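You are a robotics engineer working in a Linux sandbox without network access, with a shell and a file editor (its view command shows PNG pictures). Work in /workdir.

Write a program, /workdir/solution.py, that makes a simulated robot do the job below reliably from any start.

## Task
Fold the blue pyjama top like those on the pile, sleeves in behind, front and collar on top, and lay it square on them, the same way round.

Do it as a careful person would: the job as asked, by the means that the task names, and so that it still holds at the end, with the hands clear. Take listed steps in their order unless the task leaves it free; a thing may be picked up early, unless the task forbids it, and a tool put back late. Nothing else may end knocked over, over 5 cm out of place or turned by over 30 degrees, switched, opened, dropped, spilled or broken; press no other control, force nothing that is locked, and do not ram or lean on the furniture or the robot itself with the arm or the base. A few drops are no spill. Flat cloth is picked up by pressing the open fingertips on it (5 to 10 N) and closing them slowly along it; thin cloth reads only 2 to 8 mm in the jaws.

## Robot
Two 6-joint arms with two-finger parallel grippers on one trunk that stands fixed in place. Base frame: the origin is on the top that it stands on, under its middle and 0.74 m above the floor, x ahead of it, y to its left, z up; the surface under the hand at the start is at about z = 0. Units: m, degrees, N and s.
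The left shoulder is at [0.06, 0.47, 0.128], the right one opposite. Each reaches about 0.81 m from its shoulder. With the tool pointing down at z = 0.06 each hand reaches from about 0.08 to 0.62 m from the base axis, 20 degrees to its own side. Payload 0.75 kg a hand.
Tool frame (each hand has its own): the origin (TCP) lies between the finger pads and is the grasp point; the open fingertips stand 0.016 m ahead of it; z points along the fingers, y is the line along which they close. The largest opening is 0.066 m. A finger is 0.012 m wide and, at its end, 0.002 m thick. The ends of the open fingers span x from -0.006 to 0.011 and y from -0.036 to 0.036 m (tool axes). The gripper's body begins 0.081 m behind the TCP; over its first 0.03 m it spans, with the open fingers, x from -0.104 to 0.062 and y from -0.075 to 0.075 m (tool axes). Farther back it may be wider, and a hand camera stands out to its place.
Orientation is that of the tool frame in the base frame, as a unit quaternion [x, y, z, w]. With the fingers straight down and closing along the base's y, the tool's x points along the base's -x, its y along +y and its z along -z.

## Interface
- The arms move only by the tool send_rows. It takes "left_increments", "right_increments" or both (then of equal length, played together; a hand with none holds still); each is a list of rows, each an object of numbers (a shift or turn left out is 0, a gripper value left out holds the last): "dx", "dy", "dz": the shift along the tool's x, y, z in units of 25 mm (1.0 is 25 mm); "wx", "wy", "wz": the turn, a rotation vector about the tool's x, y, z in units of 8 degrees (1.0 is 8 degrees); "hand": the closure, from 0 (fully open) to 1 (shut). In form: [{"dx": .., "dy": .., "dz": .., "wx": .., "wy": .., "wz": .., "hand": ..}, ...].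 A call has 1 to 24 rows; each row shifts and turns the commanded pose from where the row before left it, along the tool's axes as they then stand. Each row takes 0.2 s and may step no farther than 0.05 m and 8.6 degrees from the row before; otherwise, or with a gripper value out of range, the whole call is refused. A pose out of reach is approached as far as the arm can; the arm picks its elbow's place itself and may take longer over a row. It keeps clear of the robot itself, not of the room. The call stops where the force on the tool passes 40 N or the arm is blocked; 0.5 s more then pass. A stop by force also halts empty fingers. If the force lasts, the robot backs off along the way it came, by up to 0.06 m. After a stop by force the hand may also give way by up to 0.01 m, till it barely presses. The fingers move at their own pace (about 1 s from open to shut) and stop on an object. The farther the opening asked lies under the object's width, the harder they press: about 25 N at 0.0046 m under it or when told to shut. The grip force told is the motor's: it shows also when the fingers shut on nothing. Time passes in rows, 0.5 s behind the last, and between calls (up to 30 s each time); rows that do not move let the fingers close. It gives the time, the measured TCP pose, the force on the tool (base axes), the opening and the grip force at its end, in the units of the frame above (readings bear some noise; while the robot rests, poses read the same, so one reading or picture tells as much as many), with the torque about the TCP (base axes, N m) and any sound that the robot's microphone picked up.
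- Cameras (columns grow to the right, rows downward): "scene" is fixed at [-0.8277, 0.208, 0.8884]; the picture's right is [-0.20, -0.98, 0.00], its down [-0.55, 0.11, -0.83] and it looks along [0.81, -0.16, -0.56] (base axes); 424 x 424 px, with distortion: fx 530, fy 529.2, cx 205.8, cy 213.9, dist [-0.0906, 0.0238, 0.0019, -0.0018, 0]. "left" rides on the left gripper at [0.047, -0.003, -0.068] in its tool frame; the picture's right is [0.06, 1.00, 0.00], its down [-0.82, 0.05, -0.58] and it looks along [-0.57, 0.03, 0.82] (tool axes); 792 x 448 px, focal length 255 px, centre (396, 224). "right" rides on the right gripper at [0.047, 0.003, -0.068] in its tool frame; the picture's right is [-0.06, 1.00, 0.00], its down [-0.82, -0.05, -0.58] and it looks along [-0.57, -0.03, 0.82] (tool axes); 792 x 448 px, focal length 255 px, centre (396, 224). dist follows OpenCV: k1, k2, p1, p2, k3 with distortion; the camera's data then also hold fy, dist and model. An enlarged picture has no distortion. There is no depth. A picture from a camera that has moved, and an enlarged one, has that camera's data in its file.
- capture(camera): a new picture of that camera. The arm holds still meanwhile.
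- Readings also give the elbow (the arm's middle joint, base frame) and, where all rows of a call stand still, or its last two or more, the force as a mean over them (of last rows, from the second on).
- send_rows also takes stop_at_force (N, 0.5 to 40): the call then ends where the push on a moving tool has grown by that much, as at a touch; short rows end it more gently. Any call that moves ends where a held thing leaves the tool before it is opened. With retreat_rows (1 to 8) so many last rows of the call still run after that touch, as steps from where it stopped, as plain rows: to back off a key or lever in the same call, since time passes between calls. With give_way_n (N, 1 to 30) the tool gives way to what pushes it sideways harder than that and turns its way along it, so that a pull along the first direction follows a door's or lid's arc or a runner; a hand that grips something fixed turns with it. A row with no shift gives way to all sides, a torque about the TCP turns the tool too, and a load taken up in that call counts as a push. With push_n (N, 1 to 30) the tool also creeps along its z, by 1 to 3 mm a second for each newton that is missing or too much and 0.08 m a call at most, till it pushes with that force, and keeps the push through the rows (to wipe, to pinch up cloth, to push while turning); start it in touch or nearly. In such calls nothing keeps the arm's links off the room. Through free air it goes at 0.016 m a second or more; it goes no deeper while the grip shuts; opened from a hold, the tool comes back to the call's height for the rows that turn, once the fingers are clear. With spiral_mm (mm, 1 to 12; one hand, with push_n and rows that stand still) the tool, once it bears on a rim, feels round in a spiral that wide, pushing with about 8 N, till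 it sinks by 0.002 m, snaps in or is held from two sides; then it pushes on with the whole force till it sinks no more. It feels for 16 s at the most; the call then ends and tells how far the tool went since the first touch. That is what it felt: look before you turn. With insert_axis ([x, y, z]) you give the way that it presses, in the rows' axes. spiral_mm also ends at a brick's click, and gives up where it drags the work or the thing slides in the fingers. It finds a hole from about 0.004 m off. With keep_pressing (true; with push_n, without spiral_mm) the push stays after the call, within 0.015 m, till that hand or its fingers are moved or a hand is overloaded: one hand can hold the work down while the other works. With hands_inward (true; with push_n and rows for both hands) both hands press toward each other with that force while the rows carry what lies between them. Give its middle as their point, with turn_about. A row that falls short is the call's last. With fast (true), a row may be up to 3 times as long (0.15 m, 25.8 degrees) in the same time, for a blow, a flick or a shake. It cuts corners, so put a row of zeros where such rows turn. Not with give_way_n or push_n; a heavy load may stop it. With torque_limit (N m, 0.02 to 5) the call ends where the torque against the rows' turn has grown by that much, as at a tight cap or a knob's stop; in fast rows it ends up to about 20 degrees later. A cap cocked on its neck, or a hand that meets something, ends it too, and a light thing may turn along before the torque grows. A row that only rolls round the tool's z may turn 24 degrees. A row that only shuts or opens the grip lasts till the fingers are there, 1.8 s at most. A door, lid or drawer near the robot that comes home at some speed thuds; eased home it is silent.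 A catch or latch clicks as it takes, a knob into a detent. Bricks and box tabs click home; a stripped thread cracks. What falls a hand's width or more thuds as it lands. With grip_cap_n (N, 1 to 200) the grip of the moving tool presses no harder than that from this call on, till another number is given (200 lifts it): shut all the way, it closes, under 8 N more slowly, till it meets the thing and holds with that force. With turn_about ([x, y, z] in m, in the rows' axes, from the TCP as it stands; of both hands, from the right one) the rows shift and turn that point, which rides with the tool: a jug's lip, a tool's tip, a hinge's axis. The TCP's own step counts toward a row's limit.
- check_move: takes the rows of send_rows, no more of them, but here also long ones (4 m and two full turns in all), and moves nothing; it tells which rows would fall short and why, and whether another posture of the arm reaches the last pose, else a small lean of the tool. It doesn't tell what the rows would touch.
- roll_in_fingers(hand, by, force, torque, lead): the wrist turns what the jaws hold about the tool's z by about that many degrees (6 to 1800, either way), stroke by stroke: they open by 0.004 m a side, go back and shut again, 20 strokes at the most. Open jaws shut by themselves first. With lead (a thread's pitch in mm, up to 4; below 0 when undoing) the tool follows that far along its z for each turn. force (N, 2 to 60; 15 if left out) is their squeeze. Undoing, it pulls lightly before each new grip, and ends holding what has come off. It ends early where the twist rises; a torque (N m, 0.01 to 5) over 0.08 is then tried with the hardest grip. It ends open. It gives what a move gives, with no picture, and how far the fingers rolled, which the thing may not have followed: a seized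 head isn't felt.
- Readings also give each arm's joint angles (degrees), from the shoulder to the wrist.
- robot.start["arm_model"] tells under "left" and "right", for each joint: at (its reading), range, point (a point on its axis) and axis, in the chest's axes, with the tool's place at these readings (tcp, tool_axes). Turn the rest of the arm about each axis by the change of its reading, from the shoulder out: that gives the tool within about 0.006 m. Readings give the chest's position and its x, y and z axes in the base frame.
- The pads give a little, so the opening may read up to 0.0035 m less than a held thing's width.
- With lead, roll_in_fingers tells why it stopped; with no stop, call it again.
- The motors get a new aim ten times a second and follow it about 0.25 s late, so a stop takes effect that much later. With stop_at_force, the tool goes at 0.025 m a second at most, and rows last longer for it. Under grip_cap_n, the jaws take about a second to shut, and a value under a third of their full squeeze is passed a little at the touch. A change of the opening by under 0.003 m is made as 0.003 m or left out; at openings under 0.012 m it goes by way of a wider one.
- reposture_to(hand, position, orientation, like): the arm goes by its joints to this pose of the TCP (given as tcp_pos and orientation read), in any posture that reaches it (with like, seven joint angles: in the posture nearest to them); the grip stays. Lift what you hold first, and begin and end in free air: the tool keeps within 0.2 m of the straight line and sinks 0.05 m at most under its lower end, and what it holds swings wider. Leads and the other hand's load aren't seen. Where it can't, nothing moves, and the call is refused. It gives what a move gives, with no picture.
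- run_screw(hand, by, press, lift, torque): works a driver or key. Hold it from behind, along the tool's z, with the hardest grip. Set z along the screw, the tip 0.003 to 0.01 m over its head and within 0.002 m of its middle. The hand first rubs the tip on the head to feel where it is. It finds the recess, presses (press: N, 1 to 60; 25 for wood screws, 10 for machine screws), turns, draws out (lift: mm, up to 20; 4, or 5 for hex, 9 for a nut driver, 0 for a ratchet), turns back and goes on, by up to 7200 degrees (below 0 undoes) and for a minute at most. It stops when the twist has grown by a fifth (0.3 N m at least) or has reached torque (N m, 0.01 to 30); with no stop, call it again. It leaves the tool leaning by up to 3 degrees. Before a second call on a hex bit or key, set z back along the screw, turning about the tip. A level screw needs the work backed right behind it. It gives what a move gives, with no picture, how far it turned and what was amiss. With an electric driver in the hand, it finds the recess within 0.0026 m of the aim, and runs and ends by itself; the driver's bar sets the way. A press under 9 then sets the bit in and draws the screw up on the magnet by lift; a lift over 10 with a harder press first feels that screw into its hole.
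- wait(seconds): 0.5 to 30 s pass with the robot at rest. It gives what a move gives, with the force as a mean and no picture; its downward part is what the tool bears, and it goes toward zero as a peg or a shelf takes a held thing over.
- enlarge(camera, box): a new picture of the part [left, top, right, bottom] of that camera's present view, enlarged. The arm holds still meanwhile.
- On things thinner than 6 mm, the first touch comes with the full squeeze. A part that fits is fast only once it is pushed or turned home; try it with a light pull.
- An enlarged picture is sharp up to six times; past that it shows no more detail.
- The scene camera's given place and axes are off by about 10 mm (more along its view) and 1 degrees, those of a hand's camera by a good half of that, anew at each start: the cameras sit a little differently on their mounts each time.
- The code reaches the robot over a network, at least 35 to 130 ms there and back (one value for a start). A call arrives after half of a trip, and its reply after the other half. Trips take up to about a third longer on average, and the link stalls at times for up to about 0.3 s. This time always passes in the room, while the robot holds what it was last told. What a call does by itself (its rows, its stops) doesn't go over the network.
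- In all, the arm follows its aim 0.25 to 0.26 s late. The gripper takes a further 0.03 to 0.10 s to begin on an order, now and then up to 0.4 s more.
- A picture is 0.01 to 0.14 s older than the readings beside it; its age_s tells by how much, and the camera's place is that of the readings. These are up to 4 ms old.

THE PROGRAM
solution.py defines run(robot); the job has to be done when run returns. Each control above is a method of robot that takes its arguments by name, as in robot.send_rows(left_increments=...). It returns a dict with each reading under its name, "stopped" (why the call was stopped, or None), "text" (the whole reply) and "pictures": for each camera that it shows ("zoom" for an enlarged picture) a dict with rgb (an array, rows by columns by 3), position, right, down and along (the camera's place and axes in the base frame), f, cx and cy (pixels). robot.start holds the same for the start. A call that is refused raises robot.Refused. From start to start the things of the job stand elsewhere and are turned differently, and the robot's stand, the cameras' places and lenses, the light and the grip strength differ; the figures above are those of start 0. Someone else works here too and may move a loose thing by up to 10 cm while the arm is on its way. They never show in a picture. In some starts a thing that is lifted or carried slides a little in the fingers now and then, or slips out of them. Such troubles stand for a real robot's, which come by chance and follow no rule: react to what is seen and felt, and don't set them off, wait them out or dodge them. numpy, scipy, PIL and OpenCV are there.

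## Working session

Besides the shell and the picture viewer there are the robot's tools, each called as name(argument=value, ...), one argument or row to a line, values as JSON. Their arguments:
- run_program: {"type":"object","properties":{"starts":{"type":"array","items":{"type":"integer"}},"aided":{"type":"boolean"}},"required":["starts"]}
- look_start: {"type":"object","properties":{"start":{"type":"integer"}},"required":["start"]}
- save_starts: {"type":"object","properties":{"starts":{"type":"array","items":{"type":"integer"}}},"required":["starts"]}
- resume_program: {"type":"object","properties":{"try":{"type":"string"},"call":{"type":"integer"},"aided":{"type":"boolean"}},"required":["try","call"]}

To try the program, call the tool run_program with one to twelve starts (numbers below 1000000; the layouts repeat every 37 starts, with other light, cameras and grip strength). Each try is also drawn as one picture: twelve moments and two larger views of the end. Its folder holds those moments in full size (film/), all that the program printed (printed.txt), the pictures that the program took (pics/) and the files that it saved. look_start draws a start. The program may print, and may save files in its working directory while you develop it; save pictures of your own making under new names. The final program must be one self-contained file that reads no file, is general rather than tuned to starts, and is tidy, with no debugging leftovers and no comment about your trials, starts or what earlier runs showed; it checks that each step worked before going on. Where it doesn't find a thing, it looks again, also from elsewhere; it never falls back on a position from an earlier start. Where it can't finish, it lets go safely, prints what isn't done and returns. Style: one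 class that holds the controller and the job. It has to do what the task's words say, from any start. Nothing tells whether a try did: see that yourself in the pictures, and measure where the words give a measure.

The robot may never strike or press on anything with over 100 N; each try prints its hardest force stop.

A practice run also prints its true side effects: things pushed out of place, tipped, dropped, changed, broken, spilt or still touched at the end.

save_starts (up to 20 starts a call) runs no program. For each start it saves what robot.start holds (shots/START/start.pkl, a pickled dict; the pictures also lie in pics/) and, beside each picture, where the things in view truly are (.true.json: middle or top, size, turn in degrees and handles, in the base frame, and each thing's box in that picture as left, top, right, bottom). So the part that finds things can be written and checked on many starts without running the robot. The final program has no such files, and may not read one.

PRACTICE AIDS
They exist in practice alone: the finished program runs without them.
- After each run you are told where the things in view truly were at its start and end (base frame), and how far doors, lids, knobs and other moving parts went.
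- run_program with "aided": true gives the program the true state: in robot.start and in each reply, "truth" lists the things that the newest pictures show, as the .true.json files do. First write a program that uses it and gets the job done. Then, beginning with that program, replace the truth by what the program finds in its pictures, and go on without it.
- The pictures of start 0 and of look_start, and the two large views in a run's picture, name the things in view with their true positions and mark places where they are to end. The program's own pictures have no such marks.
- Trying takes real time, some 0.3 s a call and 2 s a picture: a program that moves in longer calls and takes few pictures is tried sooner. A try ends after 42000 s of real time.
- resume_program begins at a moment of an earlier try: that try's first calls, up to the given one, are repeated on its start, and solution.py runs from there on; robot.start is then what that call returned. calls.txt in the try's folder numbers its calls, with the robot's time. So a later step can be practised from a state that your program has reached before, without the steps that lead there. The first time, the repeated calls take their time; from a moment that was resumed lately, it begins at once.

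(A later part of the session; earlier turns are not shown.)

```bash
cd /workdir && ls && wc -l src/*.py
```

```text
__pycache__
build.sh
final.sh
old
pics
queue.txt
runs
shots
solution.py
src
src_017
src_022
src_024
src_025
src_027
src_028
src_041
start0
tools
v
   437 src/a_head.py
   517 src/b_ctrl.py
   128 src/c1_push.py
   113 src/c2_spread.py
   138 src/c3_fold.py
   198 src/dev.py
    27 src/e10.py
     8 src/e11.py
    26 src/e12.py
    27 src/e13.py
    12 src/e14.py
    26 src/e15.py
    15 src/e16.py
    12 src/e17.py
    17 src/e18.py
    20 src/e19.py
    11 src/e20.py
    12 src/e21.py
    15 src/e22.py
    18 src/e23.py
    14 src/e24.py
    22 src/e4.py
    27 src/e5.py
    90 src/e6.py
   112 src/e7.py
    69 src/e8.py
    31 src/e9.py
     4 src/z_run.py
  2146 total
```

```bash
cd /workdir && cat src/a_head.py
```

```text
"""Fold the blue pyjama top and lay it on the pile."""
import itertools

import cv2
import numpy as np
from scipy import ndimage
from scipy.optimize import least_squares
from scipy.spatial.transform import Rotation
from scipy.stats import theilslopes

SIDES = ("left", "right")
SIGN = {"left": 1, "right": -1}
OTHER = {"left": "right", "right": "left"}
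UP = np.array([0.0, 0.0, 1.0])

# The arm: shoulder, links, joint limits, and the fingers in the tool frame.
SHOULDER = {hand: np.array([0.06, 0.47 * SIGN[hand], 0.128]) for hand in SIDES}
UPPER_ARM, FOREARM, HAND = np.array([0.06, 0.0, 0.3]), 0.3, 0.2
JOINT_MIN = np.array([-165.0, -96.0, 28.0, -115.0, 12.0, -162.0])
JOINT_MAX = np.array([165.0, 64.0, 168.0, 115.0, 117.0, 162.0])
FLANGE_TO_TOOL = np.array([[0.0, 0.0, 1.0], [0.0, 1.0, 0.0], [-1.0, 0.0, 0.0]])
FINGER_TIPS = np.array([[0.0063, -0.0347, 0.02], [0.0063, 0.0347, 0.02]])
TIP = 0.016

# By how many degrees friction makes each joint trail its command.
FRICTION = np.array([0.2, 0.7, 0.58, 0.1, 0.3, 0.1])

# The hand as balls (x, y, z in the tool frame, radius), and what stands round it (radius, height).
HAND_BALLS = np.array(
    [[x, side * y, z, radius] for side in (1, -1) for x, y, z, radius in (
        (0.004, 0.039, -0.002, 0.008), (-0.003, 0.049, -0.046, 0.011), (-0.007, 0.07, -0.088, 0.012),
        (-0.098, 0.015, -0.113, 0.014), (0.0, 0.04, -0.105, 0.018))]
    + [[0.053, 0, -0.086, 0.009], [0, 0, -0.03, 0.01], [-0.055, 0, -0.12, 0.015], [0, 0, -0.159, 0.041],
       [0, 0, -0.203, 0.028]])
BALL_RADII = np.r_[HAND_BALLS[:, 3], np.full(6, 0.04)]
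ARM_BASE, POST_FOOT = (0.117, 0.096), (0.055, 0.072)
WORK_DEPTH = 0.56

# The pile: half its side and its height. Pushed this far off its middle, it slides along these curves (1/m).
HALF, HALF_SEEN, PILE_TOP = 0.1, 0.092, 0.05
PUSH_OFFSETS, PUSH_CURVES = np.array([-0.054, -0.04, 0.0, 0.04, 0.054]), np.array([-6.5, -3.5, 0.0, 3.5, 6.5])
PUSHES = np.meshgrid(np.arange(4), PUSH_CURVES, np.arange(0, 0.25, 0.015), indexing="ij")

# The fingertips push at this level, after this run-up, to which they come down from this far behind and this high.
PUSH_LEVEL, PUSH_RUN_UP, PUSH_ABOVE = 0.01, 0.03, (0.025, 0.11)

# By how much cloth and arm give in a push: along it, and in degrees for each unit of its curve.
PUSH_GIVE = (0.005, 0.5)
PUSH_STYLES = [(hand, style) for style in ((30, 0), (30, 180), (18, 0), (18, 180)) for hand in SIDES]

# The print on a folded top: x across it, y toward the collar, z above the table.
STARS = np.array([[-0.0094, -0.0209, 0.0492], [0.0398, -0.0552, 0.0513], [-0.0565, -0.0582, 0.0493],
                  [-0.0616, -0.0008, 0.0421], [0.0437, 0.0009, 0.0421]])

# The blue top: half its span when it is held out by the cuffs, and how far its collar lies beyond the big star.
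HALF_SPAN, COLLAR = 0.347, 0.12

# Along the cloth from its hem to the big star it measures at least this much, unless it is rucked.
SMOOTH_LENGTH = 0.28

# Where it is pinched (beyond the big star, off its middle line): beside the collar, and on the fold along its side.
NECK_PINCH, SIDE_PINCH, FOLD_MARGIN = (0.077, 0.088), (0.075, 0.1), 0.018

# What the jaws read with any cloth in them, and with all layers of the doubled top.
HELD, ALL_LAYERS = 0.0012, 0.0028
NECK_OPENINGS, NECK_FORCE, LINE_OPENINGS = (0.031, 0.031, 0.033), 4.0, (0.045, 0.052, 0.06)

# The way on which the top is laid out from its cuffs: distance from its hem, and height.
SPREAD_WAY = [(-0.02, 0.36), (0.0, 0.31), (0.11, 0.18), (0.235, 0.09)]

# The way on which it is lifted by its side: the shares of its way and of its turn to the pile, its offset and its height.
RISE = [(0, 0, 0.1, 0.08), (0.05, 0, 0.1, 0.2), (0.25, 0.25, 0.08, 0.28), (0.45, 0.5, 0.05, 0.36), (0.62, 0.8, 0.02, 0.44)]

# The way on which it is laid on the pile in pleats: across the pile, toward its collar, above its top, and how much
# higher and farther across than the collar's end the folded end is held.
HANG = [(-0.008, 0.1, 0.49, 0.0, 0.0), (0.007, 0.06, 0.535, 0.0, 0.0)]
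PLEATS = [[(0.017, 0.06, 0.5, 0.0, 0.0), (0.072, 0.08, 0.41, 0.0, 0.0)],
          [(0.02, 0.084, 0.33, 0.005, -0.005), (0.0, 0.08, 0.3, 0.01, -0.007), (-0.028, 0.02, 0.28, 0.02, -0.01),
           (-0.05, 0.015, 0.262, 0.02, -0.01), (-0.142, 0.022, 0.207, 0.01, -0.025)],
          [(-0.108, 0.022, 0.195, 0.01, -0.02), (-0.03, 0.014, 0.168, 0.007, -0.008)],
          [(0.037, 0.004, 0.11, 0.003, 0.002), (0.068, 0.003, 0.06, 0.0, 0.004), (0.075, 0.003, 0.042, 0.0, 0.004)]]
SIDE_LEAN, SWEEP = 35, 0.015

# Hands that reach out lean away from the robot, so what hangs from them comes down farther out by this much.
DRIFT = np.array([0.003, 0.0])

# How far cloth may peek out on each side of the folded top before it is tucked in; how deep, and at what lean.
PEEKS, TUCK_DEPTH, TUCK_LEAN = np.array([0.016, 0.018, 0.018, 0.013]), 0.015, 50

# Successive strokes on one side: how far beside the peak each is made, and at what height.
STROKES = [(0.0, 0.058), (-0.012, 0.062), (0.012, 0.059)]

# The map of the table: its columns run along x and its rows along y.
CELL, MAP_CORNER, MAP_SHAPE = 0.002, np.array([-0.2, -0.7]), (700, 450)
MAP = np.stack(np.meshgrid(np.arange(MAP_SHAPE[1]), np.arange(MAP_SHAPE[0])), -1) * CELL + MAP_CORNER

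# Spread of the joints' zero errors (degrees) and of the camera's seat (mm, degrees).
ERROR_SPREAD = np.array([1.5, 1.0, 1.2, 2.5, 2.5, 2.5, 4.0, 4.0, 4.0, 0.6, 0.6, 0.6])


def closure_for(opening):
    return 1 - opening / 0.066


def unit(v):
    v = np.asarray(v, float)
    return v / np.linalg.norm(v)


def angle_of(x, y):
    return np.degrees(np.arctan2(y, x))


def heading(v):
    return angle_of(v[..., 0], v[..., 1])


def direction(angle):
    return np.stack([np.cos(np.radians(angle)), np.sin(np.radians(angle))], -1)


def wrap(angle):
    return (angle + 180.0) % 360.0 - 180.0


def at(xy, z):
    """Points of the plane, given a third value."""
    return np.stack(np.broadcast_arrays(xy[..., 0], xy[..., 1], z), -1)


def rot(axis, angle):
    """Rotation by so many degrees about axis 0, 1 or 2."""
    c, s = np.cos(np.radians(angle)), np.sin(np.radians(angle))
    i, j = (axis + 1) % 3, (axis + 2) % 3
    m = np.zeros(np.shape(angle) + (3, 3))
    m[..., axis, axis], m[..., i, i], m[..., i, j], m[..., j, i], m[..., j, j] = 1.0, c, -s, s, c
    return m


def tool(yaw, lean=0.0, roll=0.0):
    """Fingers down, leaning toward the heading yaw and closing across it, then rolled."""
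    return rot(2, yaw) @ rot(1, 180.0 - lean) @ rot(2, -roll)


def touching(xy, axes, z=0.0):
    """The pose at which the fingertips stand on the level z at xy."""
    drop = -TIP * axes[..., 2, 2] + np.maximum(0.006 * axes[..., 2, 0], -0.011 * axes[..., 2, 0])
    return at(xy - TIP * axes[..., :2, 2], z + drop), axes


def forward(hand, q):
    """TCP position and tool axes for six joint angles."""
    s = -SIGN[hand]
    upper = rot(2, s * q[..., 0]) @ rot(1, q[..., 1])
    fore = upper @ rot(1, q[..., 2] - 90.0)
    flange = fore @ rot(0, s * q[..., 3]) @ rot(1, q[..., 4]) @ rot(0, s * q[..., 5])
    return SHOULDER[hand] + upper @ UPPER_ARM + FOREARM * fore[..., 0] + HAND * flange[..., 0], flange @ FLANGE_TO_TOOL


def inverse(hand, p, axes):
    """Elbow-up joint angles for TCP poses; not a number beyond the arm's length."""
    s, upper = -SIGN[hand], np.linalg.norm(UPPER_ARM)
    wrist = p - HAND * axes[..., 2] - SHOULDER[hand]
    out, span = np.hypot(wrist[..., 0], wrist[..., 1]), np.linalg.norm(wrist, axis=-1)
    span = np.where((span > 0.06) & (span < upper + FOREARM), span, np.nan)
    rise = np.arctan2(wrist[..., 2], out) + np.arccos((upper ** 2 + span ** 2 - FOREARM ** 2) / (2 * upper * span))
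    shoulder = 90.0 - np.degrees(rise + np.arctan2(UPPER_ARM[0], UPPER_ARM[2]))
    dip = -angle_of(out - upper * np.cos(rise), wrist[..., 2] - upper * np.sin(rise))
    m = np.swapaxes(rot(2, heading(wrist)) @ rot(1, dip), -1, -2) @ axes @ FLANGE_TO_TOOL.T
    return np.stack([s * heading(wrist), shoulder, dip - shoulder + 90.0, s * angle_of(-m[..., 2, 0], m[..., 1, 0]),
                     np.degrees(np.arccos(np.clip(m[..., 0, 0], -1, 1))), s * angle_of(m[..., 0, 2], m[..., 0, 1])], -1)


def arm_balls(hand, p, axes):
    """Centres of the balls that cover hand and forearm, and the upper arm's direction."""
    q = inverse(hand, p, axes)
    upper = rot(2, -SIGN[hand] * q[..., 0]) @ rot(1, q[..., 1])
    wrist, elbow = (p - HAND * axes[..., 2])[..., None, :], (SHOULDER[hand] + upper @ UPPER_ARM)[..., None, :]
    centres = [p[..., None, :] + HAND_BALLS[:, :3] @ np.swapaxes(axes, -1, -2),
               wrist + np.linspace(0, 1, 7)[1:, None] * (elbow - wrist)]
    return np.concatenate(centres, -2), upper[..., 2]


def clearance(hand, p, axes):
    """Room between the arm and its own base, its upper arm and the post."""
    centres, upper = arm_balls(hand, p, axes)

    def from_drum(xy, radius, height):
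        return np.maximum(np.linalg.norm(centres[..., :2] - xy, axis=-1) - radius, centres[..., 2] - height)

    offset = centres - SHOULDER[hand]
    along = np.clip((offset * upper[..., None, :]).sum(-1), 0.0, 0.3)[..., None] * upper[..., None, :]
    own = np.minimum(from_drum(SHOULDER[hand][:2], *ARM_BASE), np.linalg.norm(offset - along, axis=-1) - 0.057)
    own[..., len(HAND_BALLS):] = np.inf
    pole = np.hypot(centres[..., 0] - 0.033 + 0.34 * centres[..., 2], centres[..., 1]) - 0.023
    return (np.minimum(np.minimum(own, pole), from_drum(0.0, *POST_FOOT)) - BALL_RADII).min(-1)


def separation(left, right):
    """Room between the two arms in these poses."""
    a, b = arm_balls("left", *left)[0], arm_balls("right", *right)[0]
    gaps = np.linalg.norm(a[..., :, None, :] - b[..., None, :, :], axis=-1) - BALL_RADII[:, None] - BALL_RADII
    return gaps.min((-1, -2))


def reaches(hand, p, axes, room=0.012):
    """Whether the arm takes these poses with its joints off their limits and with room to spare."""
    q = inverse(hand, p, axes)
    front = (arm_balls(hand, p, axes)[0][..., 0] + BALL_RADII).max(-1)
    return ((q > JOINT_MIN) & (q < JOINT_MAX)).all(-1) & (clearance(hand, p, axes) > room) & (front < WORK_DEPTH)


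def pushed(pile, side, curve, length):
    """A pile's pose (x, y, yaw) after a push along an arc, and the pose of the fingertips behind it."""
    turn = np.degrees(curve * length)
    start = pile[..., 2] + 90.0 * side
    centre = pile[..., :2] + (length * np.sinc(turn / 360))[..., None] * direction(start + turn / 2)
    aside = np.interp(curve, PUSH_CURVES, PUSH_OFFSETS)[..., None]
    tips = centre - HALF * direction(start + turn) + aside * direction(start + turn - 90)
    return at(centre, pile[..., 2] + turn), at(tips, start + turn)


def drawn_back(tips, distance):
    return at(tips[..., :2] - distance * direction(tips[..., 2]), tips[..., 2])


def pushing_pose(tips, style, z=PUSH_LEVEL):
    return touching(tips[..., :2], tool(tips[..., 2], *style), z)


def pose_miss(pile, goal):
    """How far piles are from a pose, with 5 degrees counted as a centimetre."""
    return np.hypot(np.linalg.norm(pile[..., :2] - goal[:2], axis=-1), wrap(pile[..., 2] - goal[2]) / 500)


def project(view, points):
    """Pixels and depths of points of the base frame."""
    v = (np.asarray(points) - view["origin"]) @ view["axes"]
    return view["centre"] + view["f"] * v[..., :2] / np.maximum(v[..., 2:], 1e-3), v[..., 2]


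def on_plane(view, pixels, z=0.0):
    """Where the rays of pixels meet the level z."""
    xy = (np.asarray(pixels, float) - view["centre"]) / view["f"]
    rays = np.concatenate([xy, np.ones_like(xy[..., :1])], -1) @ view["axes"].T
    return view["origin"] + rays * (z - view["origin"][2]) / np.minimum(rays[..., 2:], -1e-3)


def fit_rigid(model, seen):
    """Turn (degrees) and shift that lay model points on seen points, in the plane."""
    a, b = model - model.mean(0), seen - seen.mean(0)
    angle = angle_of((a * b).sum(), (a[:, 0] * b[:, 1] - a[:, 1] * b[:, 0]).sum())
    return angle, seen.mean(0) - rot(2, angle)[:2, :2] @ model.mean(0)


def largest_blob(mask):
    labels, count = ndimage.label(mask, np.ones((3, 3)))
    return labels == 1 + np.argmax(np.bincount(labels.ravel())[1:]) if count else mask


def disc(radius):
    return cv2.getStructuringElement(cv2.MORPH_ELLIPSE, (2 * radius + 1, 2 * radius + 1))


def opened(mask, radius):
    return cv2.morphologyEx(mask.astype(np.uint8), cv2.MORPH_OPEN, disc(radius)) > 0


def closed(mask, radius):
    return cv2.morphologyEx(mask.astype(np.uint8), cv2.MORPH_CLOSE, disc(radius)) > 0


def grown(mask, radius):
    return cv2.dilate(mask.astype(np.uint8), disc(radius)) > 0


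def colours(view):
    """The picture's channels, smoothed and scaled so that the table is white."""
    rgb = cv2.GaussianBlur(view["rgb"].astype(np.float32), (0, 0), 0.9) / view["white"]
    return rgb[..., 0], rgb[..., 1], rgb[..., 2]


def solid(mask):
    """A mask of cloth on the map with its specks dropped and its print filled in."""
    return ndimage.binary_fill_holes(closed(opened(mask, 1), 9))


def pink_mask(channels):
    """The pink cloth, told by its want of green, which is the same in warm and in cold light."""
    r, g, b = (np.log(channel + 0.02) for channel in channels)
    want = (r + b) / 2 - g
    return opened((want > 0.085) & (want < 0.38) & (r > b - 0.03) & (channels[0] > 0.12), 1)


def blue_mask(rgb):
    """The blue cloth in a picture whose colours are scaled so that the table is white."""
    r, g, b = np.moveaxis(cv2.GaussianBlur(rgb, (0, 0), 0.7), -1, 0)
    return (b - r > 0.055 + 0.14 * b) & (g - r > 0.33 * (b - r)) & (b > g)


def green_mask(rgb):
    r, g, b = np.moveaxis(cv2.GaussianBlur(rgb, (0, 0), 0.7), -1, 0)
    return opened((g > 1.15 * r + 0.01) & (g > 1.08 * b + 0.01), 1)


def print_blobs(view, cloth):
    """Middles and areas of the light patches that the cloth's mask encloses."""
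    red = colours(view)[0] + colours(view)[1]
    labels, count = ndimage.label(ndimage.binary_fill_holes(cloth) & ~cloth)
    blobs = []
    for index in range(1, count + 1):
        hole = labels == index
        if hole.sum() < 6:
            continue
        near = grown(hole, 2)
        ground, light = np.median(red[grown(hole, 4) & ~near]), np.percentile(red[hole], 90)
        if light > 1.15 * ground and np.percentile(red[near], 3) > 0.6 * ground:
            weight = np.clip(((red - ground) / (light - ground) - 0.2) / 0.6, 0, 1) * near
            blobs.append((*ndimage.center_of_mass(weight)[::-1], weight.sum()))
    return np.array(sorted(blobs, key=lambda blob: -blob[2])[:8]).reshape(-1, 3)


def match_stars(view, cloth, z):
    """Which stars of the print show at which pixels, or None."""
    blobs = print_blobs(view, cloth)
    if len(blobs) < 4:
        return None
    seen, model, best = on_plane(view, blobs[:, :2], z)[:, :2], STARS[:, :2], None
    for big, other, star in itertools.product(range(2), range(len(seen)), range(1, 5)):
        if other == big:
            continue
        got = complex(*(seen[other] - seen[big])) / complex(*(model[star] - model[0]))
        if not 0.7 < abs(got) < 1.4:
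            continue
        laid = (model - model[0]) @ np.array([[got.real, got.imag], [-got.imag, got.real]]) + seen[big]
        gaps = np.linalg.norm(laid[:, None] - seen[None], axis=2)
        cost = np.minimum(gaps.min(1), 0.018).sum() + 0.02 * big
        stars = np.flatnonzero(gaps.min(1) < 0.018)
        if len(stars) >= 4 and (best is None or cost < best[0]):
            best = (cost, stars, blobs[gaps.argmin(1)[stars], :2])
    return best and best[1:]


def finger_tips(brightest):
    """Pixels of the open fingers' upper corners, from each pixel's greatest brightness so far."""
    labels, _ = ndimage.label(opened(brightest[:300] < 0.55, 1))
    tips = []
    for side, column in ((1, 190), (-1, 600)):
        rows, cols = np.nonzero(labels == np.bincount(labels[200:260, column], minlength=2)[1:].argmax() + 1)
        if not len(rows):
            return None
        corner = np.argmax(side * cols - 1.5 * rows)
        tips.append([cols[corner], rows[corner]])
    tips = np.array(tips, float)
    return tips if (np.abs(tips - [[303, 175], [489, 175]]) < 45).all() else None


def to_cell(xy):
    """Column and row in the map of the table."""
    return (np.asarray(xy)[..., :2] - MAP_CORNER) / CELL


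def on_map(image, xy):
    """The values of a map at spots of the table."""
    column, row = np.moveaxis(np.rint(to_cell(xy)).astype(int), -1, 0)
    return image[row.clip(0, MAP_SHAPE[0] - 1), column.clip(0, MAP_SHAPE[1] - 1)]


def far_edge(mosaic):
    """The x at which the table ends, or as far as the hands may go."""
    logs = np.log(cv2.GaussianBlur(mosaic, (0, 0), 1.0) + 0.02)
    logs[ndimage.minimum_filter(mosaic.min(2), 5) < 0.25] = np.nan
    features = np.dstack([logs[..., 0] - logs[..., 2], 0.4 * logs[..., 1]])[np.abs(MAP[:, 0, 1]) < 0.4]
    step = np.linalg.norm(features[:, 6:] - features[:, :-6], axis=2)
    share = ndimage.maximum_filter1d(step > 0.045, 9, axis=1).sum(0) / np.isfinite(step).sum(0).clip(150)
    edges = MAP[0, 3:-3, 0][(share > 0.7) & (MAP[0, 3:-3, 0] > 0.3)]
    return min(edges[0] + 0.008, WORK_DEPTH) if len(edges) else WORK_DEPTH


def fit_square(inside, shown, expected):
    """The pose (x, y, yaw) of a square of the pile's size that best covers a mask of the map."""
    evidence = np.where(shown, np.where(inside, 1, -1), 0).astype(np.float32)
    near = np.linalg.norm(MAP - expected[:2], axis=2) < 0.16
    offsets = np.stack(np.meshgrid(*[np.arange(-80, 81)] * 2), -1) * CELL
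    offers = []
    for yaw in expected[2] + np.arange(-44, 45, 2):
        beyond = np.abs(offsets @ rot(2, yaw)[:2, :2]).max(-1) - HALF_SEEN
        score = near * cv2.filter2D(evidence, -1, np.clip(0.5 - beyond / 0.03, 0, 1).astype(np.float32))
        offers.append((score.max() * (CELL / HALF_SEEN / 2) ** 2, *MAP[np.unravel_index(score.argmax(), MAP_SHAPE)], yaw))
    return np.array(max(offers)[1:]) if max(offers)[0] > 0.45 else None


def farthest_spots(mask):
    """Two spots just inside the ends of a mask's longest chord, the left one first."""
    cells = MAP[mask]
    rim = cv2.convexHull(cells.astype(np.float32))[:, 0]
    spans = np.linalg.norm(rim[:, None] - rim, axis=2)
    ends = rim[list(np.unravel_index(spans.argmax(), spans.shape))]
    return [cells[np.linalg.norm(cells - end, axis=1) < 0.026].mean(0) for end in ends[np.argsort(-ends[:, 1])]]


def extent(cells, axis, where):
    """From where to where along an axis cells lie, on the line at which the other coordinate has a value."""
    on_line = cells[np.abs(cells[:, 1 - axis] - where) < 0.003, axis]
    return (on_line.min(), on_line.max()) if len(on_line) else (0.0, 0.0)


def big_star(cloth, mosaic):
    """Where the big star shows on the blue top, or None."""
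    star = largest_blob(opened(cloth & ~blue_mask(mosaic) & (mosaic[..., 0] > 0.45), 1))
    return MAP[star].mean(0) if star.sum() * CELL ** 2 > 0.0004 else None


def measure_top(cloth, mosaic, toward):
    """The measures of the top if it lies flat and doubled over, its print up and its collar about toward; else None.

    Its origin is the middle of the fold; from there its axes run to the hem and across.
    """
    star, across = big_star(cloth, mosaic), np.linspace(-0.11, 0.11, 23)
    if star is None:
        return None
    axes = rot(2, heading(toward))[:2, :2]
    edges = np.array([extent((MAP[cloth] - star) @ axes, 0, v) for v in across])
    slopes, offsets = np.transpose([theilslopes(edge, across)[:2] for edge in edges.T])
    waves = np.percentile(np.abs(edges - offsets - across[:, None] * slopes), 80, axis=0)
    axes = axes @ rot(2, -np.degrees(np.arctan(slopes[0])))[:2, :2]
    top = dict(origin=star + offsets[0] * axes[:, 0], axes=axes, length=offsets[1] - offsets[0], star=-offsets[0])
    flat = waves.max() < 0.012 and abs(slopes[1] - slopes[0]) < 0.2
    return top if flat and 0.18 < top["length"] < 0.27 and 0.04 < top["star"] < 0.11 else None


def side_profile(cells, side):
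    """One side of the top on the pile: where along it it reaches out farthest, how far, and where its edge lies."""
    cells = cells @ rot(2, 90 * side)[:2, :2]
    places = np.linspace(-0.1, 0.1, 51)
    reach = np.array([extent(cells, 0, place)[1] for place in places])
    return np.median(places[reach > reach.max() - 0.003]), reach.max(), np.percentile(reach[np.abs(places) < 0.075], 30)
```

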